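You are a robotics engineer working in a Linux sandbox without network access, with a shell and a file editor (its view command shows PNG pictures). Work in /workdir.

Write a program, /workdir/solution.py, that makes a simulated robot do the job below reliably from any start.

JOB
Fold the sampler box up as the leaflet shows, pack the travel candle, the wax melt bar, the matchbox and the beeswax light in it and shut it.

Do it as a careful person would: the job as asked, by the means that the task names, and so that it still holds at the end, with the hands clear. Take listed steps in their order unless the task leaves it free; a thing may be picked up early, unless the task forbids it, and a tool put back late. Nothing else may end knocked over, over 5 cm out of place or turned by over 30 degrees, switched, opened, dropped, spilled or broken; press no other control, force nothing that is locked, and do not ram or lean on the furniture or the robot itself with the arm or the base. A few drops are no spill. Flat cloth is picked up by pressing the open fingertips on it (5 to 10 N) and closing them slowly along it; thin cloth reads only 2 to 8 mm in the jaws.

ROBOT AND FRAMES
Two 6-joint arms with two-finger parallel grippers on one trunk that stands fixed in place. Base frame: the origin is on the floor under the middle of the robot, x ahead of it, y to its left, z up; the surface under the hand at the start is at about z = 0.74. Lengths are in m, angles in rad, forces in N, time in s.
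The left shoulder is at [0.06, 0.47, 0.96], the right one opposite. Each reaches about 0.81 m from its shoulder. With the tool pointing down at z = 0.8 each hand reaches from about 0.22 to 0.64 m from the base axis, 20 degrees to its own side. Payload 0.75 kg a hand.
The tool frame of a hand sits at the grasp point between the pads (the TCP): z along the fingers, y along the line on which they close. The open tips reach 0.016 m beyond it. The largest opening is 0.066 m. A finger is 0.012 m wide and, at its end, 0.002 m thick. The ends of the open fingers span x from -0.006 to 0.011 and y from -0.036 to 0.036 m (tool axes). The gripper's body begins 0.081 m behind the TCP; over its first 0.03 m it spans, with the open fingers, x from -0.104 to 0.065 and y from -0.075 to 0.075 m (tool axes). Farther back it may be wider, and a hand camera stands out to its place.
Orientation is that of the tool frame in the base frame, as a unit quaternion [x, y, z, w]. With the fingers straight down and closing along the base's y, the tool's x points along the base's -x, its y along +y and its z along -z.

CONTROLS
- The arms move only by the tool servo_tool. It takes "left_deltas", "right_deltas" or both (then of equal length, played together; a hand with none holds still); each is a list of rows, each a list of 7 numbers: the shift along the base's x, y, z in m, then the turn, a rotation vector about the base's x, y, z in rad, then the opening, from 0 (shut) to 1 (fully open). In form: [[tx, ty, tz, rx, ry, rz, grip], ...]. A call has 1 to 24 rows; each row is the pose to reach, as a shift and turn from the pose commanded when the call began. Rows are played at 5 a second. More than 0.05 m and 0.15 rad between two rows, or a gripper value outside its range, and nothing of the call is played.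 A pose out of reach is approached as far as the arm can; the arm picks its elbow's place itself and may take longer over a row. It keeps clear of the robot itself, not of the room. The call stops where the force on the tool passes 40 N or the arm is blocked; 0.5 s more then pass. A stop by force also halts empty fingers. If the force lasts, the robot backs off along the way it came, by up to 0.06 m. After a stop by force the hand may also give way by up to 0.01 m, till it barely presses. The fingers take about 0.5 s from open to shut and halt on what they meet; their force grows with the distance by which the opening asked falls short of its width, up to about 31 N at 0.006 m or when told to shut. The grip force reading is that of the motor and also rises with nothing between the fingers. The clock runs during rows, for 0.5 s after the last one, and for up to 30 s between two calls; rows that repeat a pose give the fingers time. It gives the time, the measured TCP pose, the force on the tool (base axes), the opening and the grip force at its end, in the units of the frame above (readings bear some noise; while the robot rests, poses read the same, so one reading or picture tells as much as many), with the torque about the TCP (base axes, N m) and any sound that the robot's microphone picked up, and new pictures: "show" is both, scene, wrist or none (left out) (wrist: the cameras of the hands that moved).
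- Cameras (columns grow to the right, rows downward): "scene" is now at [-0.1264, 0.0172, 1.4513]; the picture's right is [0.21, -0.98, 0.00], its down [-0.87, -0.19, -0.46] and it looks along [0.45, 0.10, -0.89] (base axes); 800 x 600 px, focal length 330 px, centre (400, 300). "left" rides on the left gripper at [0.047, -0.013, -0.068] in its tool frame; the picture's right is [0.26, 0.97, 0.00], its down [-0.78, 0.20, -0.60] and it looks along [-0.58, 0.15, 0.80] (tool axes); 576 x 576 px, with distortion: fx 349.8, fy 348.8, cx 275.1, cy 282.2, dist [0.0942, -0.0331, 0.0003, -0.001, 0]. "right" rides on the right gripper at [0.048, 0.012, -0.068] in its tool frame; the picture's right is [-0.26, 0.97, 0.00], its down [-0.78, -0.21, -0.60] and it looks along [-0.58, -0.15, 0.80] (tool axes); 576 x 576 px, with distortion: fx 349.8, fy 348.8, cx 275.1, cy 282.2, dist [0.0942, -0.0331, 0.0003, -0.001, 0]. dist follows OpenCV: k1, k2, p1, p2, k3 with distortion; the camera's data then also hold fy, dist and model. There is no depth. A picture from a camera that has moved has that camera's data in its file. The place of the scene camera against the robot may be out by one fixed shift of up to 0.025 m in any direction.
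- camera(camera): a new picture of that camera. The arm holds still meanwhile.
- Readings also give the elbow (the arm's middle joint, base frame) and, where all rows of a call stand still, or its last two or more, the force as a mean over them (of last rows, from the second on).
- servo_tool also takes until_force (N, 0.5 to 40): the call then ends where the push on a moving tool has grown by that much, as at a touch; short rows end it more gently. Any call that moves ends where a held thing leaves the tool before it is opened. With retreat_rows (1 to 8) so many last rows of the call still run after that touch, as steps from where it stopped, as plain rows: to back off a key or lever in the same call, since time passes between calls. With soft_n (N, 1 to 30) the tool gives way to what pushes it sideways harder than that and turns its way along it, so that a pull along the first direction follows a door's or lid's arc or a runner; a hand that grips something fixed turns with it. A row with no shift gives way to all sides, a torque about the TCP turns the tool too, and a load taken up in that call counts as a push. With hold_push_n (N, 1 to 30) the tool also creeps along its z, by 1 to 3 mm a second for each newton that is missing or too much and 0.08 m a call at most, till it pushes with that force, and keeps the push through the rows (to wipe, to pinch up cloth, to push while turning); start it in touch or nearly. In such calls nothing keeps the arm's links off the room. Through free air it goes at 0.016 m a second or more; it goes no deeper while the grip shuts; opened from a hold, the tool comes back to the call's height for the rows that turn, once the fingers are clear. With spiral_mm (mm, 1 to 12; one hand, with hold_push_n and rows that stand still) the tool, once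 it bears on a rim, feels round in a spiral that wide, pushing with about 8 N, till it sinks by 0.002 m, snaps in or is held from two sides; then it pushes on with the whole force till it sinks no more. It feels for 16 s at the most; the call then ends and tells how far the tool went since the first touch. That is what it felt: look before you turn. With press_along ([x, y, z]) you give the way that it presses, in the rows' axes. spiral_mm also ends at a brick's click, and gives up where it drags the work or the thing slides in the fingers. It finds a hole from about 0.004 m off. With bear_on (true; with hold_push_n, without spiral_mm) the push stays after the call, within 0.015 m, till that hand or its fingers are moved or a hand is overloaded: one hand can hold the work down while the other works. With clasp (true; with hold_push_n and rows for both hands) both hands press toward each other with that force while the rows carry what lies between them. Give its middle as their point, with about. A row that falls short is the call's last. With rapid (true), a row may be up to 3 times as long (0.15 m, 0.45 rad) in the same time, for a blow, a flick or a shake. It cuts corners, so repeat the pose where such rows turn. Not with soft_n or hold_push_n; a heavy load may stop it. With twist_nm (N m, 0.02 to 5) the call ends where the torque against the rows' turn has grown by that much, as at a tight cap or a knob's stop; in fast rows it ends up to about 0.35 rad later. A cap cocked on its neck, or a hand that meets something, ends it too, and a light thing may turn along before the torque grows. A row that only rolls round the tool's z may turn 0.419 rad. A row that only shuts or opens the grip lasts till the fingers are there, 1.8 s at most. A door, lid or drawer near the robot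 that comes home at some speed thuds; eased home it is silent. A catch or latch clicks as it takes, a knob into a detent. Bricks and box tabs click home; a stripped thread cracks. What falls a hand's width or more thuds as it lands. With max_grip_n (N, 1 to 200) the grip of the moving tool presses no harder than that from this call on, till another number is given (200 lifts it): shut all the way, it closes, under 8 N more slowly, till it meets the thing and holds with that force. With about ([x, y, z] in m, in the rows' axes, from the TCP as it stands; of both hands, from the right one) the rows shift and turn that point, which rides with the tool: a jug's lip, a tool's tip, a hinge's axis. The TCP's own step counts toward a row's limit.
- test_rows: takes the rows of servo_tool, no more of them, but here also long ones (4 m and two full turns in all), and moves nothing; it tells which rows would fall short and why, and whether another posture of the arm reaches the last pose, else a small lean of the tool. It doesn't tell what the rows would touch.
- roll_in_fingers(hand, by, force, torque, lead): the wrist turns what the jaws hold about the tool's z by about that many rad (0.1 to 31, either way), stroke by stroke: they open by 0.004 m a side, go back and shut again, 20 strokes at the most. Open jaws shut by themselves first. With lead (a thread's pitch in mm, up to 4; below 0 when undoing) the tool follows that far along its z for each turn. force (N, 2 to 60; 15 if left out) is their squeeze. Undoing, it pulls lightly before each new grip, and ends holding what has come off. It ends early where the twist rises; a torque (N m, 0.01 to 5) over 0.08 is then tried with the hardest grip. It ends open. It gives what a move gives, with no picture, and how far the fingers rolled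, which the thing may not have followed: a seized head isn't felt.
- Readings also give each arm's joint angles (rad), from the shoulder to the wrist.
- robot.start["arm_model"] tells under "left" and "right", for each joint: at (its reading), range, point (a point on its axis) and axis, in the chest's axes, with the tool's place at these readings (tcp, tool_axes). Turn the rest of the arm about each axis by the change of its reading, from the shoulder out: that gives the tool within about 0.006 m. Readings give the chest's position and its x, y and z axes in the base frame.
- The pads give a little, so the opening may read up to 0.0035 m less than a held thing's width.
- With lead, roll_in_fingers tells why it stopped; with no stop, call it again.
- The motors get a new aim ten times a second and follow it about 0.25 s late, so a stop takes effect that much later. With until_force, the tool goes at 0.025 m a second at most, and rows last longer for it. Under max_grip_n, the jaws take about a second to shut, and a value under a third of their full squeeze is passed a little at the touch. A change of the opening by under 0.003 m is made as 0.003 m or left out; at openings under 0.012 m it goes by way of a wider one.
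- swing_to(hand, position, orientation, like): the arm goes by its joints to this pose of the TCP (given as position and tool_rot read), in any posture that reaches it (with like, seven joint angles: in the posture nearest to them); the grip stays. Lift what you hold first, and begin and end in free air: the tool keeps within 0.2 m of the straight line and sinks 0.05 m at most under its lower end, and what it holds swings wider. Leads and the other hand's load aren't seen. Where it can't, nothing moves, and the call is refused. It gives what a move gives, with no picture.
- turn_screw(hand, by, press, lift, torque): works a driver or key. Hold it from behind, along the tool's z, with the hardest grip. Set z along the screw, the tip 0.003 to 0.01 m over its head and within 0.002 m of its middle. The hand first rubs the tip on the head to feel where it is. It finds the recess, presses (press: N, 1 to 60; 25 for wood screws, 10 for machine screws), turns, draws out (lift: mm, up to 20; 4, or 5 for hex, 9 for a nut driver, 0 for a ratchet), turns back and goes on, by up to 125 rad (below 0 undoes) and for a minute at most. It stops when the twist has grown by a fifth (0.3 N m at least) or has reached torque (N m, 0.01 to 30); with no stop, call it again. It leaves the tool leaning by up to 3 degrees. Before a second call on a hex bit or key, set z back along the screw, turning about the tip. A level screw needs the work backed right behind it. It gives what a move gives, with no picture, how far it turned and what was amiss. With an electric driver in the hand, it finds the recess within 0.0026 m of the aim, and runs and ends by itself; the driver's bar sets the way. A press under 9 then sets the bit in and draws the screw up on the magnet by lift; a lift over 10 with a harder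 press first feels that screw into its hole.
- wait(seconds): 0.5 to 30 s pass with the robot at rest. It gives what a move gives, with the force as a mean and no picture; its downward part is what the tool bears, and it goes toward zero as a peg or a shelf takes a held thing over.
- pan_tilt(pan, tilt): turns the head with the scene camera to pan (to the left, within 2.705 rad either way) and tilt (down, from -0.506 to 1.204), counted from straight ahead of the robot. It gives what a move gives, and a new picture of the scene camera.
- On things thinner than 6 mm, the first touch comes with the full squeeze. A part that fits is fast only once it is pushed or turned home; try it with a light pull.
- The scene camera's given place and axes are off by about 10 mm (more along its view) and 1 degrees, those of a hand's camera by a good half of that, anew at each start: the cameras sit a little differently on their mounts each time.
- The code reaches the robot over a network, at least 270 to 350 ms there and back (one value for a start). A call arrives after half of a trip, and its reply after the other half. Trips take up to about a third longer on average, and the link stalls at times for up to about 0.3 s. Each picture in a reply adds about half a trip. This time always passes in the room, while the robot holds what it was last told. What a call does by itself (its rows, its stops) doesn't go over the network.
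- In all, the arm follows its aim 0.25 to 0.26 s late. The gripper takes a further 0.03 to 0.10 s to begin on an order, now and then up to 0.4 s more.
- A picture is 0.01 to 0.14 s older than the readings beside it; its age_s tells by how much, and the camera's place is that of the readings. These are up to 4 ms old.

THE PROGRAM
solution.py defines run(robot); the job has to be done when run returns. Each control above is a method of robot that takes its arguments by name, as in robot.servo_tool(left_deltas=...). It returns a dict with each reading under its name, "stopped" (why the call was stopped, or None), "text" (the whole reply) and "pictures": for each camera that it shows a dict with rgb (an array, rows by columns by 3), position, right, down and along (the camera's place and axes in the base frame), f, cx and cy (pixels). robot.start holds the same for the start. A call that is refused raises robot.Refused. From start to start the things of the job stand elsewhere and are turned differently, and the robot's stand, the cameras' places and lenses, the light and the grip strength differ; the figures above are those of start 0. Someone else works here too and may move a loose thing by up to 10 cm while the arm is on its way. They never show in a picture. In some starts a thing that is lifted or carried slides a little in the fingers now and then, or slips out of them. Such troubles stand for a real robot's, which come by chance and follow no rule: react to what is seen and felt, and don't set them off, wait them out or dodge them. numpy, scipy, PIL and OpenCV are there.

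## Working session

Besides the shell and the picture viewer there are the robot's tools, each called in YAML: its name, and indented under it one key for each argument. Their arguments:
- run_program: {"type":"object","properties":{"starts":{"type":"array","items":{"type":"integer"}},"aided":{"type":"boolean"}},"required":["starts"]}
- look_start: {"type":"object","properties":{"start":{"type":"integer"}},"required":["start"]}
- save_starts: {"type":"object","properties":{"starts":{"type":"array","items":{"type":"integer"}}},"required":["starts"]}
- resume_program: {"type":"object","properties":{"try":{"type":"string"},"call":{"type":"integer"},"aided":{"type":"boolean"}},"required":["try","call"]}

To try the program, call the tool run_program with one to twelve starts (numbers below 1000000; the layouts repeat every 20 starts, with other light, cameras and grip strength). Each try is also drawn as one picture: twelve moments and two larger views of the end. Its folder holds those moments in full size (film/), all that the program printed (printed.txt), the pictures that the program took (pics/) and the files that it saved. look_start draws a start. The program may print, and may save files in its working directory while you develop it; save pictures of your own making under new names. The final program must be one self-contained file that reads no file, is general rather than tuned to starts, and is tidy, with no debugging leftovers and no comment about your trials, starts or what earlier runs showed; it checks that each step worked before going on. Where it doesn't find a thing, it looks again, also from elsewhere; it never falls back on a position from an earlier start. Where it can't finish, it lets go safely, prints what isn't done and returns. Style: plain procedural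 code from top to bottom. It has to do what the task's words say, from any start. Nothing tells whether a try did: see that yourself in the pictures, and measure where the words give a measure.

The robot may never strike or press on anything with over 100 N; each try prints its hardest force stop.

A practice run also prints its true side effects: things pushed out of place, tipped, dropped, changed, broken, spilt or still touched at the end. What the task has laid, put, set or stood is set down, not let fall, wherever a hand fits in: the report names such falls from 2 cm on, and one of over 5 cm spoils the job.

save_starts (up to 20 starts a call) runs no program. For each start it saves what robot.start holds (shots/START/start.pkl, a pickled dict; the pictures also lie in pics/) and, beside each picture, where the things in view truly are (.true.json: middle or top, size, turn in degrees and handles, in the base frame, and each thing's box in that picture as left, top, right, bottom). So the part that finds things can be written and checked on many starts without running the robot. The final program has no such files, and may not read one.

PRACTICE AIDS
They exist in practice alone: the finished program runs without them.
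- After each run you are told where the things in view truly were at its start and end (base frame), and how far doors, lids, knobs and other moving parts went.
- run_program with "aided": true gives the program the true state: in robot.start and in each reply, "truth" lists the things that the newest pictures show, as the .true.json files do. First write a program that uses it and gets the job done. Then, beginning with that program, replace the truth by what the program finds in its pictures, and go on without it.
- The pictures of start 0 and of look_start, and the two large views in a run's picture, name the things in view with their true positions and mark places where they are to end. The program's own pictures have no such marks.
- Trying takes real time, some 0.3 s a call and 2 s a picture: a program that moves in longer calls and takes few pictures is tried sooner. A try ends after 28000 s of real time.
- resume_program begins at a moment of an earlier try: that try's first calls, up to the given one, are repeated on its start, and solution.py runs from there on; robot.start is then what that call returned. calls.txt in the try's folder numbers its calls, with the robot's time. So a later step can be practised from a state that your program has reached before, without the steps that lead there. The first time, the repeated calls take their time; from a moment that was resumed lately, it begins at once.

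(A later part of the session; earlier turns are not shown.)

```bash
cd /workdir; ls; ls runs; wc -l dev/*.py; cat dev/core.py
```

```text
dev
pics
runs
shots
solution.py
start0
002_start0
003_start2
004_start12
004_start2
005_start2
006_start2
007_start2
   28 dev/common.py
  224 dev/core.py
   41 dev/dbg.py
   17 dev/ex.py
   25 dev/kin.py
   21 dev/mont.py
   61 dev/mot.py
   18 dev/t1.py
   18 dev/t2.py
   68 dev/t3.py
   21 dev/t4.py
   24 dev/t5.py
   31 dev/t6.py
   20 dev/t7.py
   56 dev/t8.py
   13 dev/t9.py
  296 dev/vis.py
  982 total
import numpy as np
import cv2
from scipy.ndimage import map_coordinates
from scipy.optimize import least_squares
from scipy.spatial.transform import Rotation

HANDS = ("left", "right")
TABLE = 0.74
OPENING = 0.0659
DOWN = np.diag([-1.0, 1.0, -1.0])
UP = np.array([0.0, 0.0, 1.0])
JOINTS = [0, 1, 3, 4, 5, 6]
S = {}


class Failed(Exception):
    """A step could not be done."""


# ---------------------------------------------------------------- geometry

def unit(v):
    v = np.asarray(v, float)
    return v / np.linalg.norm(v, axis=-1, keepdims=True)


def rot(vector):
    return cv2.Rodrigues(np.asarray(vector, float))[0]


def rotvec(R):
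    return Rotation.from_matrix(R).as_rotvec()


def turn(axis, degrees):
    return rot(unit(axis) * np.radians(degrees))


def tool(along, x_hint):
    """Tool orientation with the fingers pointing along a direction."""
    z = unit(along)
    x = unit(np.asarray(x_hint, float) - z * (z @ x_hint))
    return np.c_[x, np.cross(z, x), z]


# ---------------------------------------------------------------- arms

def forward(hand, q):
    """Tool position and axes, joint points and joint axes for six joint angles."""
    m = S["arm"][hand]
    R, t, points, axes = np.eye(3), np.zeros(3), [], []
    for point, axis, angle in zip(m["point"], m["axis"], q - m["at"]):
        points.append(R @ point + t)
        axes.append(R @ axis)
        step = rot(axis * angle)
        t = t + R @ (point - step @ point)
        R = R @ step
    return R @ m["tcp"] + t, R @ m["axes"], np.array(points), np.array(axes)


def inverse(hand, q, p, R):
    """Joint angles near q for a tool pose, and how far they fall short."""
    low, high = S["arm"][hand]["range"].T
    for _ in range(40):
        p1, R1, points, axes = forward(hand, q)
        error = np.r_[p - p1, 0.2 * cv2.Rodrigues(R @ R1.T)[0].ravel()]
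        if np.linalg.norm(error) < 5e-5:
            break
        jac = np.vstack([np.cross(axes, p1 - points).T, 0.2 * axes.T])
        step = jac.T @ np.linalg.solve(jac @ jac.T + 1e-5 * np.eye(6), error)
        q = np.clip(q + step * min(1.0, 0.25 / (np.abs(step).max() + 1e-12)), low, high)
    return q, np.linalg.norm(error)


def joint_lead(hand, q, side):
    """How far each joint's command has to lead it against friction and sag."""
    p, _, points, axes = forward(hand, q)
    lever = 0.4 * (points[1] + points[2]) + 0.35 * (points[2] + points[4]) + 0.45 * (points[4] + p) - 2.4 * points[1]
    load = 9.81 * axes[1] @ np.cross(UP, lever)
    lead = side * np.array([0.003, 0.0085 + 0.0016 * abs(load), 0.009, 0.0032, 0.0055, 0.0033]) * S["friction"][hand]
    lead[1] -= 0.0034 * load
    return lead


def joints(hand):
    """Measured joint angles, refined by the finer pose reading."""
    q = np.array(S["reply"][hand + "_joint angles"])[JOINTS]
    R = Rotation.from_quat(S["reply"][hand + "_tool_rot"]).as_matrix()
    return inverse(hand, q, np.array(S["reply"][hand + "_position"]), R)[0]


def true_pose(hand, q):
    p, R = forward(hand, q)[:2]
    return p + S["shift"][hand], S["twist"][hand] @ R


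def pose(hand):
    """Where the tool is."""
    return true_pose(hand, joints(hand))


def goal(hand):
    """Where the tool was last sent."""
    return true_pose(hand, S["goal"][hand])


def solve(hand, q, p, R):
    return inverse(hand, q, p - S["shift"][hand], S["twist"][hand].T @ R)


def call(name, **arguments):
    S["reply"] = {**S["reply"], **getattr(S["robot"], name)(**arguments)}
    S["calls"] += 1
    return S["reply"]


def begin(robot):
    start = robot.start
    S.update(robot=robot, reply=start, calls=0, arm={}, shift={}, twist={}, goal={}, command={}, side={},
             grip={}, mount={}, given={}, friction={})
    chest = np.array(start["chest position"])
    for hand in HANDS:
        m = start["arm_model"][hand]
        S["arm"][hand] = dict(point=np.array(m["point"])[JOINTS] + chest, axis=unit(np.array(m["axis"])[JOINTS]),
                              at=np.array(m["at"])[JOINTS], range=np.array(m["range"])[JOINTS] + [0.04, -0.04],
                              tcp=np.array(m["tcp"]) + chest, axes=Rotation.from_matrix(np.array(m["tool_axes"]).T).as_matrix())
        S["shift"][hand], S["twist"][hand], S["friction"][hand] = np.zeros(3), np.eye(3), 1.0
        S["grip"][hand] = min(1.0, start[hand + "_width"] / OPENING)
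        anchor(hand, np.zeros(6))
        picture, (p, R) = start["pictures"][hand], pose(hand)
        S["given"][hand] = ((picture["position"] - p) @ R, R.T @ camera_axes(picture))


def camera_axes(picture):
    return Rotation.from_matrix(np.c_[picture["right"], picture["down"], picture["along"]]).as_matrix()


def anchor(hand, side):
    """Take the measured posture as the one that the present command stands for."""
    S["side"][hand] = side
    S["goal"][hand] = q = joints(hand)
    S["command"][hand] = q + joint_lead(hand, q, side)


def between(a, b, step=0.03):
    """Poses on the straight way from a to b, without a."""
    shift, vector = b[0] - a[0], rotvec(b[1] @ a[1].T)
    n = int(max(np.linalg.norm(shift) / step, np.linalg.norm(vector) / min(0.12, 8 * step))) + 1
    return [(a[0] + shift * k / n, rot(vector * k / n) @ a[1]) for k in range(1, n + 1)]


def plan(hand, path):
    """Commands for a path, each joint led by its friction in the way that it is about to go."""
    q, side, grip = S["goal"][hand], S["side"][hand], S["grip"][hand]
    held, command, steps = q, S["command"][hand], []
    for index, point in enumerate(path):
        target, short = solve(hand, q, point[0], point[1])
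        if short > 0.002:
            raise Failed(f"the {hand} hand cannot reach {np.round(point[0], 3)}")
        moving = (np.abs(target - held) > 0.0012) | ((target - held) * side > 0)
        new_side = np.where(moving, np.sign(target - held), side)
        held = np.where(moving, target, held)
        stops = [(q, grip)] if index == 0 and np.any(new_side != side) else []
        grip = point[2] if len(point) > 2 else grip
        for stop, opening in stops + [(target, grip)]:
            aim = stop + joint_lead(hand, stop, new_side)
            (p0, R0), (p1, R1) = forward(hand, command)[:2], forward(hand, aim)[:2]
            n = int(max(np.linalg.norm(p1 - p0) / 0.046, np.linalg.norm(rotvec(R1 @ R0.T)) / 0.138,
                        np.abs(aim - command).max() / 0.25)) + 1
            steps += [(command + (aim - command) * k / n, q + (stop - q) * k / n, new_side, opening) for k in range(1, n + 1)]
            command, q = aim, stop
        side = new_side
    return steps


def drive(paths, touch=False, show=None, **options):
    """Play a path for one hand or both; with touch the arm may be left pressing on something."""
    plans = {hand: plan(hand, path) for hand, path in paths.items()}
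    total = max(len(steps) for steps in plans.values()) + (1 if show else 0)
    for first in range(0, total, 24):
        arguments = dict(options, **({"show": show} if show and first + 24 >= total else {}))
        for hand, steps in plans.items():
            p0, R0 = forward(hand, S["command"][hand])[:2]
            rows = arguments[hand + "_deltas"] = []
            for k in range(first, min(total, first + 24)):
                S["command"][hand], S["goal"][hand], S["side"][hand], S["grip"][hand] = steps[min(k, len(steps) - 1)]
                p, R = forward(hand, S["command"][hand])[:2]
                rows.append([float(v) for v in (*(p - p0), *rotvec(R @ R0.T), S["grip"][hand])])
        if call("servo_tool", **arguments)["stopped"]:
            print("stopped:", S["reply"]["stopped"])
            for hand in plans:
                anchor(hand, np.zeros(6))
            return False
    S["miss"] = {hand: pose(hand)[0] - goal(hand)[0] for hand in plans}
    if not touch:
        for hand in plans:
            anchor(hand, S["side"][hand])
    return True


def move(hand, p, R=None, grip=None, step=0.03, **options):
    """Straight move of the tool."""
    start = goal(hand)
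    path = between(start, (np.asarray(p, float), start[1] if R is None else R), step)
    if grip is not None:
        path = [point + (grip,) for point in path]
    return drive({hand: path}, **options)


def shift(hand, by, **options):
    return move(hand, goal(hand)[0] + by, **options)


def place(hand, p, R=None, within=0.001, **options):
    """Move through free air and correct what the arm missed."""
    R = goal(hand)[1] if R is None else R
    for _ in range(4):
        move(hand, p, R, **options)
        if np.linalg.norm(pose(hand)[0] - p) < within:
            break


def set_grip(hand, opening, rows=3, **options):
    return drive({hand: [goal(hand) + (opening,)] * rows}, touch=True, **options)
```

```bash
cd /workdir; cat dev/vis.py; cat dev/dbg.py; cat dev/ex.py; cat solution.py; cat dev/mont.py
```

```text
from core import *

# ---------------------------------------------------------------- cameras

def project(view, points):
    """Pixels of points, for a view with its position p and axes R."""
    local = (np.asarray(points, float) - view["p"]) @ view["R"]
    depth = np.maximum(local[..., 2], 1e-3)
    x, y = local[..., 0] / depth, local[..., 1] / depth
    k1, k2, p1, p2, k3 = view["dist"]
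    r2 = np.minimum(x * x + y * y, 1.8)
    gain = 1 + r2 * (k1 + r2 * (k2 + r2 * k3))
    x, y = x * gain + 2 * p1 * x * y + p2 * (r2 + 2 * x * x), y * gain + p1 * (r2 + 2 * y * y) + 2 * p2 * x * y
    return np.stack([x, y], -1) * view["focal"] + view["centre"]


def make_view(picture):
    rgb = cv2.GaussianBlur(picture["rgb"].astype(np.float32), (0, 0), 0.7)
    soft = cv2.GaussianBlur(rgb, (0, 0), 0.7)
    return dict(rgb=picture["rgb"], light=np.log(rgb.mean(2) + 12), grey=rgb.mean(2),
                warm=(soft[..., 0] - soft[..., 2]) / (soft[..., 0] + soft[..., 2] + 16),
                p=np.array(picture["position"], float), R=camera_axes(picture),
                focal=np.array([picture["f"], picture.get("fy", picture["f"])]), centre=np.array([picture["cx"], picture["cy"]]),
                dist=np.array(picture.get("dist", np.zeros(5)), float))


def sample(image, pixels, outside=0.0):
    return map_coordinates(image, [pixels[..., 1], pixels[..., 0]], order=1, cval=outside)


def normals(view, points, along, outward):
    """Pixels of edge points and the edges' outward normals in the picture."""
    pixels = project(view, points)
    tangent = project(view, points + 5e-4 * along) - pixels
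    normal = unit(np.c_[tangent[:, 1], -tangent[:, 0]] + 1e-9)
    away = project(view, points + 5e-4 * outward) - pixels
    return pixels, normal * np.where((normal * away).sum(1) < 0, -1.0, 1.0)[:, None]


def peak(score, offsets, reach):
    """Offset and height of each row's best peak, nearer ones preferred."""
    rows = np.arange(len(score))
    best = np.clip((score * np.exp(-(offsets / (1.3 * reach)) ** 2)).argmax(1), 2, len(offsets) - 3)
    height = score[rows, best]
    weight = np.stack([np.maximum(score[rows, best + k] - 0.5 * height, 0) for k in range(-2, 3)], 1) + 1e-9
    return offsets[best] + 0.5 * (weight @ np.arange(-2, 3)) / weight.sum(1), height


def finger_outline(width):
    """Points, directions and outward hints along the silhouette of both fingertips, in tool axes."""
    rows = []
    for sign in (1, -1):
        y = width * 500
        for a, b, n in (([7.9, y + 2.1, 16], [13.2, y + 11.95, -9], 14), ([7.9, y, 16], [-2, y, 16], 7),
                        ([-2, y, 16], [-10.3, y + 2.1, -9], 14)):
            a, b = np.array(a) * [1, sign, 1], np.array(b) * [1, sign, 1]
            for point in np.linspace(a, b, n + 2)[1:-1]:
                rows.append(np.r_[point / 1000, unit(b - a), unit(point - [3, sign * (y + 3), 4])])
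    rows = np.array(rows)
    return rows[:, :3], rows[:, 3:6], rows[:, 6:]


def fit_mount(view, width):
    """The camera's place on the hand, from the fingertips in its picture (view in tool axes)."""
    points, along, outward = finger_outline(width)

    def moved(x):
        return dict(view, p=view["p"] + x[3:], R=rot(x[:3]) @ view["R"])

    def contrast(pixels, normal, gap):
        inner, outer = sample(view["light"], pixels - gap * normal), sample(view["light"], pixels + gap * normal)
        return np.clip(outer - inner, -0.2, 0.6) * (inner < np.log(110))

    grid = np.stack(np.meshgrid(*[np.arange(-0.018, 0.0181, 0.0012)] * 3), -1).reshape(-1, 3)
    pixels, normal = normals(view, points, along, outward)
    votes = contrast(project(view, points[None, ::2] - grid[:, None]), normal[::2], 4).sum(1)
    x = np.r_[0, 0, 0, grid[votes.argmax()]]
    for reach in (6, 4, 3, 2):
        pixels, normal = normals(moved(x), points, along, outward)
        offsets = np.arange(-reach - 1, reach + 1.1, 0.5)
        line = pixels[:, None] + normal[:, None] * offsets[:, None]
        offset, height = peak(sample(view["grey"], line + normal[:, None]) - sample(view["grey"], line - normal[:, None]), offsets, reach)
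        found, good = pixels + normal * offset[:, None], height > 8
        result = least_squares(lambda x: np.r_[((project(moved(x), points) - found) * normal).sum(1)[good], x[:3] / 0.015],
                               x, loss="soft_l1", f_scale=0.5, x_scale=0.01)
        x = result.x
    agree = (np.abs(result.fun[:-3]) < 0.7).sum() / len(points)
    return (moved(x)["p"], moved(x)["R"]), agree


def hand_view(hand, fresh=True):
    """A picture of a hand's camera, placed by the calibrated mount and pose."""
    if fresh:
        call("camera", camera=hand)
    view = make_view(S["reply"]["pictures"][hand])
    given_p, given_R = S["given"][hand]
    if hand not in S["mount"]:
        mount, agree = fit_mount(dict(view, p=given_p, R=given_R), S["reply"][hand + "_width"])
        if agree < 0.8:
            raise Failed(f"the {hand} camera does not show the fingertips clearly")
        S["mount"][hand] = mount
    R = view["R"] @ given_R.T
    p, R = view["p"] - R @ given_p + S["shift"][hand], S["twist"][hand] @ R
    view.update(p=p + R @ S["mount"][hand][0], R=R @ S["mount"][hand][1], tcp=p)
    return view


# ---------------------------------------------------------------- the box

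# The box frame lies on the table under the middle of the bottom: y points to the lid, z up.
CARD = 0.0028
SIDE_X, WALL_Y, EAR_Y, WALL_TOP, LID_Y, FLAP_Y, WING_X = 0.0864, 0.0815, 0.0782, 0.1308, 0.1306, 0.2835, 0.0821
SIDE_HEIGHT, WALL_WIDTH = 0.0496, 0.0068


def make_panels():
    """Each panel's parent, hinge point, hinge axis and outline in the flat blank (parents first)."""
    def mirrored(half):
        return half + [(-x, y) for x, y in half[::-1]]

    panels = {
        "bottom": (None, (0, 0), (1, 0), mirrored([(86.4, -81.5), (86.4, 81.5)])),
        "front": ("bottom", (0, -81.5), (-1, 0), mirrored([(88.2, -130.8), (88.2, -85.5), (86.4, -81.5)])),
        "top": ("front", (0, -130.8), (-1, 0), mirrored([(86, -137.6), (88.2, -130.8)])),
        "inner": ("top", (0, -137.6), (-1, 0), mirrored([(30.1, -185.8), (32.1, -188.8), (63.3, -188.8), (65.3, -185.8),
                                                       (81.2, -185.8), (84.2, -137.6)])),
        "back": ("bottom", (0, 81.5), (1, 0), mirrored([(86.7, 81.5), (86.7, 130.6)])),
        "lid": ("back", (0, 130.6), (1, 0), mirrored([(82.1, 130.6), (82.1, 283.5)])),
        "flap": ("lid", (0, 283.5), (1, 0), mirrored([(77.8, 283.5), (65.7, 324.9)])),
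    }
    for s in (1, -1):
        for name, parent, point, axis, outline in (
                ("side", "bottom", (86.4, 0), (0, -s), [(86.4, -78.2), (136, -78.2), (136, 78.2), (86.4, 78.2)]),
                ("front ear", ("side", s), (0, -78.2), (-1, 0), [(90.1, -139.4), (123.9, -139.4), (134.1, -119.4), (134.1, -78.2), (90.1, -78.2)]),
                ("back ear", ("side", s), (0, 78.2), (1, 0), [(90.1, 78.2), (134.1, 78.2), (134.1, 114.6), (124, 134.5), (90.1, 134.5)]),
                ("wing", "lid", (82.1, 0), (0, -s), [(82.1, 136), (90, 138.2), (96, 141.9), (106.8, 152.7), (115.8, 166.9), (123.3, 182.2),
                                                     (123.3, 261.3), (82.1, 277.8)])):
            panels[name, s] = (parent, (s * point[0], point[1]), axis, [(s * x, y) for x, y in outline][::s])
    return {name: dict(parent=parent, point=np.r_[np.array(point) / 1000, CARD / 2], axis=np.r_[axis, 0.0], outline=np.array(outline) / 1000)
            for name, (parent, point, axis, outline) in panels.items()}


PANELS = make_panels()
NAMES = list(PANELS)


def make_edges():
    """Points along all panel edges: panel, the panel whose hinge the edge is (or -1), place, direction."""
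    slots = [np.array([(s * 29.3, -78.2), (s * 29.3, -73.6), (s * 66.1, -73.6), (s * 66.1, -78.2)][::s]) / 1000 for s in (1, -1)]
    rows = []
    for index, name in enumerate(NAMES):
        hinges = [k for k, other in enumerate(NAMES) if k and (other == name or PANELS[other]["parent"] == name)]
        for outline in [PANELS[name]["outline"]] + (slots if name == "bottom" else []):
            for a, b in zip(outline, np.roll(outline, -1, 0)):
                n = max(1, int(np.linalg.norm(b - a) / 0.003))
                for k in range(n):
                    point = a + (b - a) * (k + 0.5) / n
                    on = [h for h in hinges if abs(np.cross(PANELS[NAMES[h]]["axis"], np.r_[point, 0] - PANELS[NAMES[h]]["point"])[2]) < 2e-4]
                    rows.append((index, on[0] if on else -1, *point, CARD / 2, *unit(b - a), 0))
    rows = np.array(rows)
    return rows[:, 0].astype(int), rows[:, 1].astype(int), rows[:, 2:5], rows[:, 5:8]


EDGES = make_edges()


def box_frame():
    x, y, yaw = S["box"]
    return np.array([x, y, TABLE]), rot([0, 0, yaw])


def fold(angles):
    """Rotation and shift of every panel from the flat blank into the base frame."""
    origin, axes = box_frame()
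    frames = {None: (axes, origin)}
    for name, panel in PANELS.items():
        R, t = frames[panel["parent"]]
        step = rot(panel["axis"] * np.radians(angles.get(name, 0.0)))
        frames[name] = (R @ step, t + R @ (panel["point"] - step @ panel["point"]))
    return np.array([frames[name][0] for name in NAMES]), np.array([frames[name][1] for name in NAMES])


def hidden(eye, points, own, frames):
    """Which points lie behind another panel."""
    covered = np.zeros(len(points), bool)
    for index, name in enumerate(NAMES):
        a, b = (eye - frames[1][index]) @ frames[0][index], (points - frames[1][index]) @ frames[0][index]
        face = CARD if a[2] > CARD / 2 else 0.0
        k = (face - a[2]) / (b[:, 2] - a[2] + 1e-12)
        hit = a[:2] + k[:, None] * (b[:, :2] - a[:2])
        outline = cv2.convexHull(PANELS[name]["outline"].astype(np.float32))[:, 0]
        sides = unit(np.roll(outline, -1, 0) - outline)
        depth = (sides[:, 0] * (hit[:, 1:] - outline[:, 1]) - sides[:, 1] * (hit[:, :1] - outline[:, 0])).min(1)
        covered |= (own != index) & (k > 0) & (np.abs(b[:, 2] - face) > 0.001) & (k < 1) & (depth > -0.001)
    return covered


def visible_edges(view, angles):
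    """The edges that a view should show: panel, place on the flat blank, pixel, normal, and whether a dark cut face lies beside."""
    panel, hinge, flat, along = EDGES
    frames = fold(angles)
    R, t = frames[0][panel], frames[1][panel]
    outward = np.cross(along, UP)
    sight = np.einsum("nij,ni->nj", R, view["p"] - t) - flat
    face = np.sign(sight[:, 2])
    bend = np.where(hinge < 0, 0.0, np.array([angles.get(name, 0.0) for name in NAMES])[hinge])
    inset = np.where(face > 0, np.tan(np.radians(np.clip(bend, 0, 110)) / 2), 0) * CARD / 2
    flat = flat + UP * (face * CARD / 2)[:, None] - outward * inset[:, None]
    points = np.einsum("nij,nj->ni", R, flat) + t
    pixels, normal = normals(view, points, np.einsum("nij,nj->ni", R, along), np.einsum("nij,nj->ni", R, outward))
    distance = np.linalg.norm(sight, axis=1)
    cut = (hinge < 0) & ((sight * outward).sum(1) / distance ** 2 * CARD * view["focal"][0] > 0.8)
    size = np.array(view["grey"].shape[::-1])
    keep = ((hinge < 0) | (bend > 25)) & (np.abs(sight[:, 2]) > 0.1 * distance) & np.all((pixels > 4) & (pixels < size - 5), 1)
    keep &= ((points - view["p"]) @ view["R"][:, 2] > 0.02) & ~hidden(view["p"], points, panel, frames)
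    return panel[keep], flat[keep], pixels[keep], normal[keep], cut[keep], hinge[keep] >= 0


def edge_score(view, pixels, normal, cut, gap=1.0):
    """How much the picture looks like the end of a card face at these pixels."""
    inner, outer = pixels - gap * normal, pixels + gap * normal
    step = sample(view["light"], inner, 4.5) - sample(view["light"], outer, 4.5)
    warm = sample(view["warm"], pixels - (gap + 1) * normal)
    score = np.where(cut, step, np.abs(step)) + 3 * np.maximum(warm - sample(view["warm"], outer + normal), 0)
    return score * (warm > view["card"]) * (sample(view["arm"], outer, 1.0) < 0.5)


def mark_arms(view):
    """Note where the dark, colourless robot covers the picture, and how warm the card's colour is at least."""
    bright = view["grey"] > 60
    view["card"] = 0.4 * np.percentile(view["warm"][bright], 85) + 0.6 * min(0.03, np.percentile(view["warm"][bright], 10))
    dark = ((view["grey"] < 0.45 * np.percentile(view["grey"], 85)) & (view["warm"] < view["card"] + 0.06)).astype(np.uint8)
    view["arm"] = cv2.dilate(cv2.morphologyEx(dark, cv2.MORPH_OPEN, np.ones((11, 11))), np.ones((7, 7))).astype(np.float32)


def fit_box(view, free=(), slack=(0.004, 0.01), reaches=(12, 8, 5, 3, 2), spread=15.0):
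    """Fit the view's pose and some hinge angles to the card's edges.

    Returns the correction of the view (turn about the tool, shift), the angles and the share of edges found."""
    if "arm" not in view:
        mark_arms(view)
    pivot = view.get("tcp", view["p"])
    prior = np.r_[0.01, 0.01, 0.01 + 3 * slack[1], slack[1], slack[1], slack[0], [spread] * len(free)]

    def unpack(x):
        R = rot(x[:3])
        angles = dict(S["angles"], **{})
        angles.update({name: S["angles"].get(name, 0.0) + change for name, change in zip(free, x[6:])})
        return dict(view, p=pivot + x[3:6] + R @ (view["p"] - pivot), R=R @ view["R"]), angles

    x = np.zeros(len(prior))
    for reach in reaches:
        panel, flat, pixels, normal, cut, crease = visible_edges(*unpack(x))
        if len(panel) < 12:
            return x, S["angles"], 0.0, {}
        offsets = np.arange(-reach - 1, reach + 1.1, 0.5)
        score = edge_score(view, pixels[:, None] + normal[:, None] * offsets[:, None], normal[:, None], cut[:, None])
        offset, height = peak(score, offsets, reach)
        found = pixels + normal * offset[:, None]
        weight = np.clip((height - 0.05) / 0.15, 0, 1) * np.where(crease, 0.4, 1.0)

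        def misfit(x):
            moved, angles = unpack(x)
            R, t = fold(angles)
            return ((project(moved, np.einsum("nij,nj->ni", R[panel], flat) + t[panel]) - found) * normal).sum(1)

        for _ in range(4):
            error = misfit(x)
            jac = np.stack([(misfit(x + d) - error) / 0.01 for d in np.diag(prior) * 0.01], 1)
            w = weight / (1 + (error / (0.3 * reach)) ** 2) / (0.6 * reach) ** 2
            x = x - prior * np.linalg.solve(jac.T @ (jac * w[:, None]) + np.eye(len(x)), jac.T @ (w * error) + x / prior)
    clear = (sample(view["arm"], pixels) < 0.5) & ~crease
    hit = clear & (weight > 0) & (np.abs(misfit(x)) < 1.2)
    seen = {name: (int(hit[panel == k].sum()), int(clear[panel == k].sum())) for k, name in enumerate(NAMES)}
    view["fit"] = (pixels, hit, clear)
    return x, unpack(x)[1], hit.sum() / max(clear.sum(), 20), seen


def look(hand, free=(), fresh=True, first=False, **options):
    """Look at the box with a hand's camera and correct the box's place, its angles and the hand's pose."""
    view = hand_view(hand, fresh)
    if first:
        options = dict(slack=(0.015, 0.015), reaches=(30, 22, 15, 10, 6, 4, 3, 2))
    x, angles, share, seen = fit_box(view, free, **options)
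    S["debug"](hand, view, x, angles, share, seen, free)
    if share < 0.4:
        return None
    S["angles"] = angles
    twist, move_by = x[:3].copy(), x[3:6].copy()
    if not first:
        centre = S["box"][:2] - view["tcp"][:2] - move_by[:2]
        S["box"] = np.r_[view["tcp"][:2] + rot([0, 0, -twist[2]])[:2, :2] @ centre, S["box"][2] - twist[2]]
        twist[2], move_by[:2] = 0, 0
    S["shift"][hand] = S["shift"][hand] + move_by
    S["twist"][hand] = rot(twist) @ S["twist"][hand]
    return seen
import pickle, os, glob, copy
from vis import *
def short(n): return n if isinstance(n,str) else n[0].replace('front ','f').replace('back ','b')+('+' if n[1]>0 else '-')
TRUE={'front':'front wall','top':'wall top','inner':'inner wall','back':'back wall','lid':'lid','flap':'lid flap'}
for s,w in ((1,'right'),(-1,'left')):
    TRUE.update({('side',s):w+' side',('front ear',s):w+' front ear',('back ear',s):w+' back ear',('wing',s):w+' lid wing'})
def truth():
    return {x['name'].replace('sampler box ',''):x for x in S['reply'].get('truth',[])}
def true_angles():
    t=truth(); return {k:t[v]['now'] for k,v in TRUE.items() if v in t}
def true_box():
    t=truth().get('sampler box')
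    return t and np.r_[t['centre'][:2],np.radians(t['yaw'])]
def tstr():
    t=truth()
    if not t: return ''
    b=t['sampler box']
    return 'TRUE '+' '.join(f'{short(k)}={v:.0f}' for k,v in true_angles().items() if abs(v)>0.5)+f" box={b['centre']},{b['yaw']},{b['tilt']}"
def debug(hand,view,x,angles,share,seen,free):
    print(f"#{S['calls']} look {hand[0]} share={share:.2f} rot={np.degrees(x[:3]).round(1).tolist()} d={(x[3:6]*1000).round(1).tolist()}",
          ' '.join(f'{short(k)}={angles[k]:.0f}{list(seen.get(k,()))}' for k in free),tstr())
    im=(255*(view['rgb'][:,:,::-1]/255.)**0.8).astype(np.uint8).copy()
    if 'fit' in view:
        for u,h,c in zip(*view['fit']): cv2.circle(im,tuple(u.round().astype(int)),1,(0,200,0) if h else (0,0,255) if c else (255,128,0),-1)
    cv2.imwrite(f"fit{S['calls']:03d}{hand[0]}.jpg",im)
    keep={k:v for k,v in view.items() if k in('rgb','p','R','focal','centre','dist','tcp')}
    os.makedirs('views',exist_ok=True)
    pickle.dump((keep,dict(S['angles']),S['box'].copy(),free,true_angles(),true_box()),open(f"views/{S['calls']:03d}{hand[0]}.pkl",'wb'))
def inbox(p):
    o,B=box_frame(); return ((p-o)@B*1000).round(1).tolist()
def rep(h,tag=''):
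    r=S['reply']; p,R=pose(h); g=goal(h)
    tip=p+R@S.get('off',{}).get(h,[0.003,0,0.016])
    print(f"#{S['calls']} {tag} {h[0]} tip={inbox(tip)} miss={(S['miss'].get(h,np.zeros(3))@box_frame()[1]*1000).round(1).tolist()} F={(np.array(r[h+'_contact_force'])@box_frame()[1]).round(1).tolist()} w={r[h+'_width']*1000:.1f}",
          [l for l in r['text'].split('\n') if not l.startswith(('left_','right_','chest','head','time')) and 'joints allow' not in l] or '', tstr() if r.get('pictures') else '')
def save(tag):
    pickle.dump({k:v for k,v in S.items() if k not in('robot','reply','debug')},open(f"state_{tag}.pkl",'wb'))
    print(f"== saved {tag} at call {S['calls']} t={S['reply']['time']}")
def restore(robot,run,tag):
    S.update(pickle.load(open(glob.glob(f'/workdir/runs/{run}*')[0]+f'/state_{tag}.pkl','rb')))
    S.update(robot=robot,reply=robot.start,debug=debug)
from dbg import *
X,Y=np.array([1.,0,0]),np.array([0,1.,0])
def W(p): o,B=box_frame(); return o+B@np.asarray(p,float)
def WR(R): return box_frame()[1]@R
def tipoff(sign,w): return np.array([0.003,sign*w/2,0.016])
def at(point,R,off):
    """tool pose putting tool point `off` at box point"""
    return W(point)-WR(R)@off, WR(R)
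def setup(robot):
    begin(robot); S['debug']=debug; S['angles']={}; S['box']=true_box(); S['miss']={}
    yaw=S['box'][2]
    S['front']='left' if np.cos(yaw)<0 else 'right'; S['back']='right' if S['front']=='left' else 'left'
    f,b=S['front'],S['back']
    Rf=tool(-UP,-Y); Rb=tool(-UP,Y)
    drive({f:[p+(1,) for p in between(goal(f),at([0,-0.19,0.16],Rf,np.zeros(3)))],b:[p+(1,) for p in between(goal(b),at([0,0.2,0.16],Rb,np.zeros(3)))]})
    call('pan_tilt',pan=0.0,tilt=1.0)
    look(f,first=True); look(b,first=True)
import sys; sys.path.insert(0,'/workdir/dev')
from ex import *
def run(robot):
    restore(robot,'006','a')
    f,b=S['front'],S['back']
    R=tool(turn(Y,15)@-UP,-Y); sg=np.sign(R[0,1]); off=tipoff(sg,OPENING); S['off']={f:off}
    place(f,*at([0.140,-0.04,0.004],R,off)); rep(f)
    for z in [0.001]:
        move(f,*at([0.140,-0.04,z],R,off),touch=True); rep(f,z)
    for x in [0.137,0.134,0.132]:
        move(f,*at([x,-0.04,0.001],R,off),touch=True); rep(f,x)
    look(f)
    for a in [3,7,12,20,30,45,60]:
        r=0.132-SIDE_X
        move(f,*at([SIDE_X+r*np.cos(np.radians(a)),-0.04,0.001+r*np.sin(np.radians(a))],R,off),touch=True,show='wrist'); rep(f,a)
import sys,glob,cv2,numpy as np
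# usage: mont.py rundir(or 'last') cols scale names...
d=sys.argv[1]
if d=='last': d=sorted(glob.glob('/workdir/runs/*'))[-1]
elif not d.startswith('/'): d=glob.glob('/workdir/runs/'+d+'*')[0]
cols=int(sys.argv[2]); sc=float(sys.argv[3]); names=sys.argv[4:]
fs=[]
for n in names:
    if n.startswith('last'):
        fs+=sorted(glob.glob(d+'/pics/*.png'))[-int(n[4:]):]
    else: fs+=sorted(glob.glob(d+'/pics/'+n+'*.png')) or sorted(glob.glob(d+'/'+n+'*.png')) or sorted(glob.glob(d+'/'+n+'*.jpg'))
ims=[]
for f in fs:
    im=cv2.imread(f)
    if im.shape[:2]==(600,800): im=im[100:484,208:592]
    im=cv2.resize(im,(576,576),interpolation=cv2.INTER_CUBIC)
    im=(255*(im/255.)**0.75).astype(np.uint8)
    im=cv2.resize(im,None,fx=sc,fy=sc,interpolation=cv2.INTER_AREA if sc<1 else cv2.INTER_CUBIC)
    cv2.putText(im,f.split('/')[-1][:-4],(4,16),0,0.55,(0,255,255),2); ims.append(im)
while len(ims)%cols: ims.append(ims[0]*0)
cv2.imwrite('/workdir/pics/m.png',np.vstack([np.hstack(ims[r:r+cols]) for r in range(0,len(ims),cols)]))
```

View /workdir/start0/pics/000_scene.png

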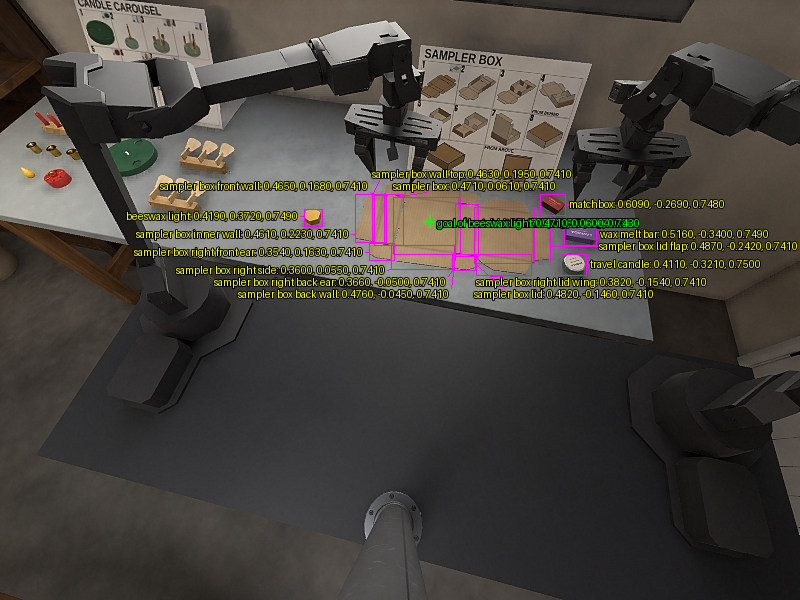

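```bash
cd /workdir; cat runs/006_start2/printed.txt | cut -c1-220; cat runs/007_start2/printed.txt | cut -c1-220; ls runs/007_start2 runs/007_start2/pics; python3 dev/mont.py 007 4 0.6 last8
```

```text
#3 look l share=1.00 rot=[-0.4, -0.9, 1.4] d=[-0.7, -1.7, 0.1]  TRUE  box=[0.409, 0.002, 0.741],-174.0,0
#4 look r share=1.00 rot=[0.7, 0.6, -1.4] d=[-0.8, -1.3, 1.1]  TRUE  box=[0.409, 0.002, 0.741],-174.0,0
#8  r tip=[-0.9, 49.5, 30.7] miss=[-0.8, -0.5, 0.7] F=[1.2, 2.9, 3.1] w=66.0  
#9 look r share=0.95 rot=[-0.1, 0.4, 0.0] d=[1.8, -1.0, 0.3]  TRUE  box=[0.409, 0.002, 0.741],-174.0,0
#13  r tip=[0.0, 50.0, 6.5] miss=[-0.0, 0.0, 0.5] F=[-4.0, -3.4, -2.4] w=66.0  
#14 0.003 r tip=[-1.7, 51.3, 6.3] miss=[-1.7, 1.3, 3.3] F=[0.7, 4.4, 10.3] w=66.0  
#15 0.0 r tip=[-2.3, 50.5, 5.9] miss=[-2.2, 0.7, 5.9] F=[4.0, 6.5, 14.7] w=66.0  
#16 -0.003 r tip=[-2.4, 49.6, 6.3] miss=[-2.4, -0.2, 9.2] F=[5.2, 8.1, 18.4] w=66.0  
#17 -0.006 r tip=[-5.1, 46.5, 6.4] miss=[-4.9, -3.3, 12.3] F=[6.8, 8.1, 17.7] w=66.0  
#18 -0.012 r tip=[-7.0, 44.2, 6.4] miss=[-6.7, -5.4, 18.3] F=[8.6, 8.5, 22.1] w=66.0  
[[ 0.         -0.96592583 -0.25881905]
 [-1.          0.          0.        ]
 [ 0.          0.25881905 -0.96592583]] -1.0
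#19  l tip=[112.7, -40.3, 49.1] miss=[-0.5, -0.3, 0.6] F=[3.0, -7.8, 0.7] w=66.0  
#20 look l share=1.00 rot=[-0.6, 0.3, 0.4] d=[-11.5, -13.2, -0.5]  TRUE  box=[0.417, 0.013, 0.741],-175.0,0
#22  l tip=[110.7, -40.3, 13.0] miss=[-0.4, -0.3, -0.5] F=[1.2, -6.2, 1.0] w=66.0  
#23 look l share=0.98 rot=[-0.1, 0.0, -0.0] d=[-0.2, -0.4, -0.2]  TRUE  box=[0.417, 0.013, 0.741],-175.0,0
== saved a at call 23 t=31.7
#24 0.002 l tip=[111.8, -38.8, 10.9] miss=[0.6, 1.2, 0.4] F=[1.8, -7.0, 2.5] w=66.0  
#25 0 l tip=[112.3, -38.0, 9.5] miss=[1.1, 1.9, 1.0] F=[1.8, -6.1, 2.0] w=66.0  
#26 -0.002 l tip=[112.2, -37.5, 9.8] miss=[1.1, 2.4, 3.3] F=[1.6, -5.1, 5.4] w=66.0  
#27 0.139 l tip=[112.1, -36.9, 9.7] miss=[5.0, 3.0, 3.2] F=[5.5, -8.0, 7.5] w=66.0  
#28 0.136 l tip=[110.5, -35.8, 9.7] miss=[6.3, 4.0, 3.2] F=[5.0, -8.7, 3.5] w=66.0  
#29 0.134 l tip=[108.2, -34.9, 9.6] miss=[6.1, 4.9, 3.1] F=[6.5, -9.9, 6.8] w=66.0  
#30 0.132 l tip=[107.3, -34.6, 9.5] miss=[7.1, 5.2, 3.0] F=[5.8, -7.2, 3.9] w=66.0  
#31 look l share=0.99 rot=[-0.0, 0.0, 0.0] d=[-0.6, -0.8, -0.0]  TRUE  box=[0.418, 0.014, 0.741],-175.0,0
#32 3 l tip=[102.8, -39.8, 11.6] miss=[2.7, 0.1, 0.7] F=[-3.0, 5.8, -3.7] w=66.0  TRUE  box=[0.418, 0.014, 0.741],-175.0,0
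#33 7 l tip=[102.6, -40.3, 14.8] miss=[2.7, -0.3, 0.7] F=[-1.5, 6.3, -3.2] w=66.0  TRUE  box=[0.418, 0.014, 0.741],-175.0,0
#34 12 l tip=[100.7, -37.6, 19.7] miss=[1.5, 2.4, 1.7] F=[0.6, -0.8, -3.8] w=66.0  TRUE  box=[0.418, 0.014, 0.741],-175.0,0
#35 20 l tip=[98.5, -37.4, 26.8] miss=[1.0, 2.6, 2.7] F=[-0.3, -0.8, -3.7] w=66.0  TRUE  box=[0.418, 0.014, 0.741],-175.0,0
#36 30 l tip=[95.1, -38.0, 34.1] miss=[1.0, 1.9, 2.8] F=[0.4, -0.4, -3.6] w=66.0  TRUE  box=[0.418, 0.015, 0.741],-175.0,0
#24  l tip=[140.1, -39.3, 4.3] miss=[0.1, 0.5, 0.2] F=[1.9, -7.1, 2.3] w=66.0  
#25 0.001 l tip=[139.5, -40.0, 2.0] miss=[-0.5, -0.3, 1.0] F=[-1.1, 2.6, 1.7] w=66.0  
#26 0.137 l tip=[136.0, -38.5, 2.1] miss=[-0.9, 1.4, 1.2] F=[1.9, -6.3, 0.8] w=66.0  
#27 0.134 l tip=[134.3, -38.6, 1.7] miss=[0.4, 1.5, 0.8] F=[3.0, -6.1, 1.7] w=66.0  
#28 0.132 l tip=[134.0, -37.7, 1.4] miss=[2.1, 2.4, 0.5] F=[3.9, -8.3, 1.3] w=66.0  
#29 look l share=0.99 rot=[0.0, 0.0, 0.0] d=[-0.7, -0.6, -0.1]  TRUE  box=[0.417, 0.014, 0.741],-175.0,0
#30 3 l tip=[134.5, -39.9, 2.5] miss=[2.6, 0.4, -0.9] F=[-0.2, 5.2, -3.3] w=66.0  TRUE  box=[0.418, 0.014, 0.741],-175.0,0
#31 7 l tip=[132.9, -39.0, 8.6] miss=[1.2, 0.8, 2.0] F=[-3.3, 7.5, -2.8] w=66.0  TRUE  box=[0.418, 0.014, 0.741],-175.0,0
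#32 12 l tip=[131.9, -37.5, 13.5] miss=[1.0, 2.3, 3.2] F=[-1.1, 3.6, -2.6] w=66.0  TRUE  box=[0.418, 0.014, 0.741],-175.0,0
#33 20 l tip=[129.9, -36.5, 19.8] miss=[0.8, 3.1, 3.4] F=[-0.9, 2.2, -3.4] w=66.0  TRUE  box=[0.418, 0.014, 0.741],-175.0,0
#34 30 l tip=[127.3, -38.4, 24.7] miss=[1.5, 1.4, 1.1] F=[0.3, -1.4, -3.4] w=66.0  TRUE  box=[0.418, 0.015, 0.741],-175.0,0
#35 45 l tip=[120.1, -38.7, 35.4] miss=[1.5, 1.1, 2.2] F=[0.3, -0.6, -3.7] w=66.0  TRUE  box=[0.418, 0.015, 0.741],-175.0,0
#36 60 l tip=[110.4, -39.0, 42.7] miss=[1.3, 0.8, 2.3] F=[1.1, -1.2, -4.3] w=66.0  TRUE  box=[0.418, 0.015, 0.741],-175.0,0
runs/007_start2:
calls.txt
film
film.png
fit029l.jpg
pics
printed.txt
solution.py
views

runs/007_start2/pics:
029_left.json
029_left.png
036_left.json
036_left.png
038_left.json
038_left.png
039_left.json
039_left.png
040_left.json
040_left.png
042_left.json
042_left.png
043_left.json
043_left.png
044_left.json
044_left.png
045_left.json
045_left.png
```

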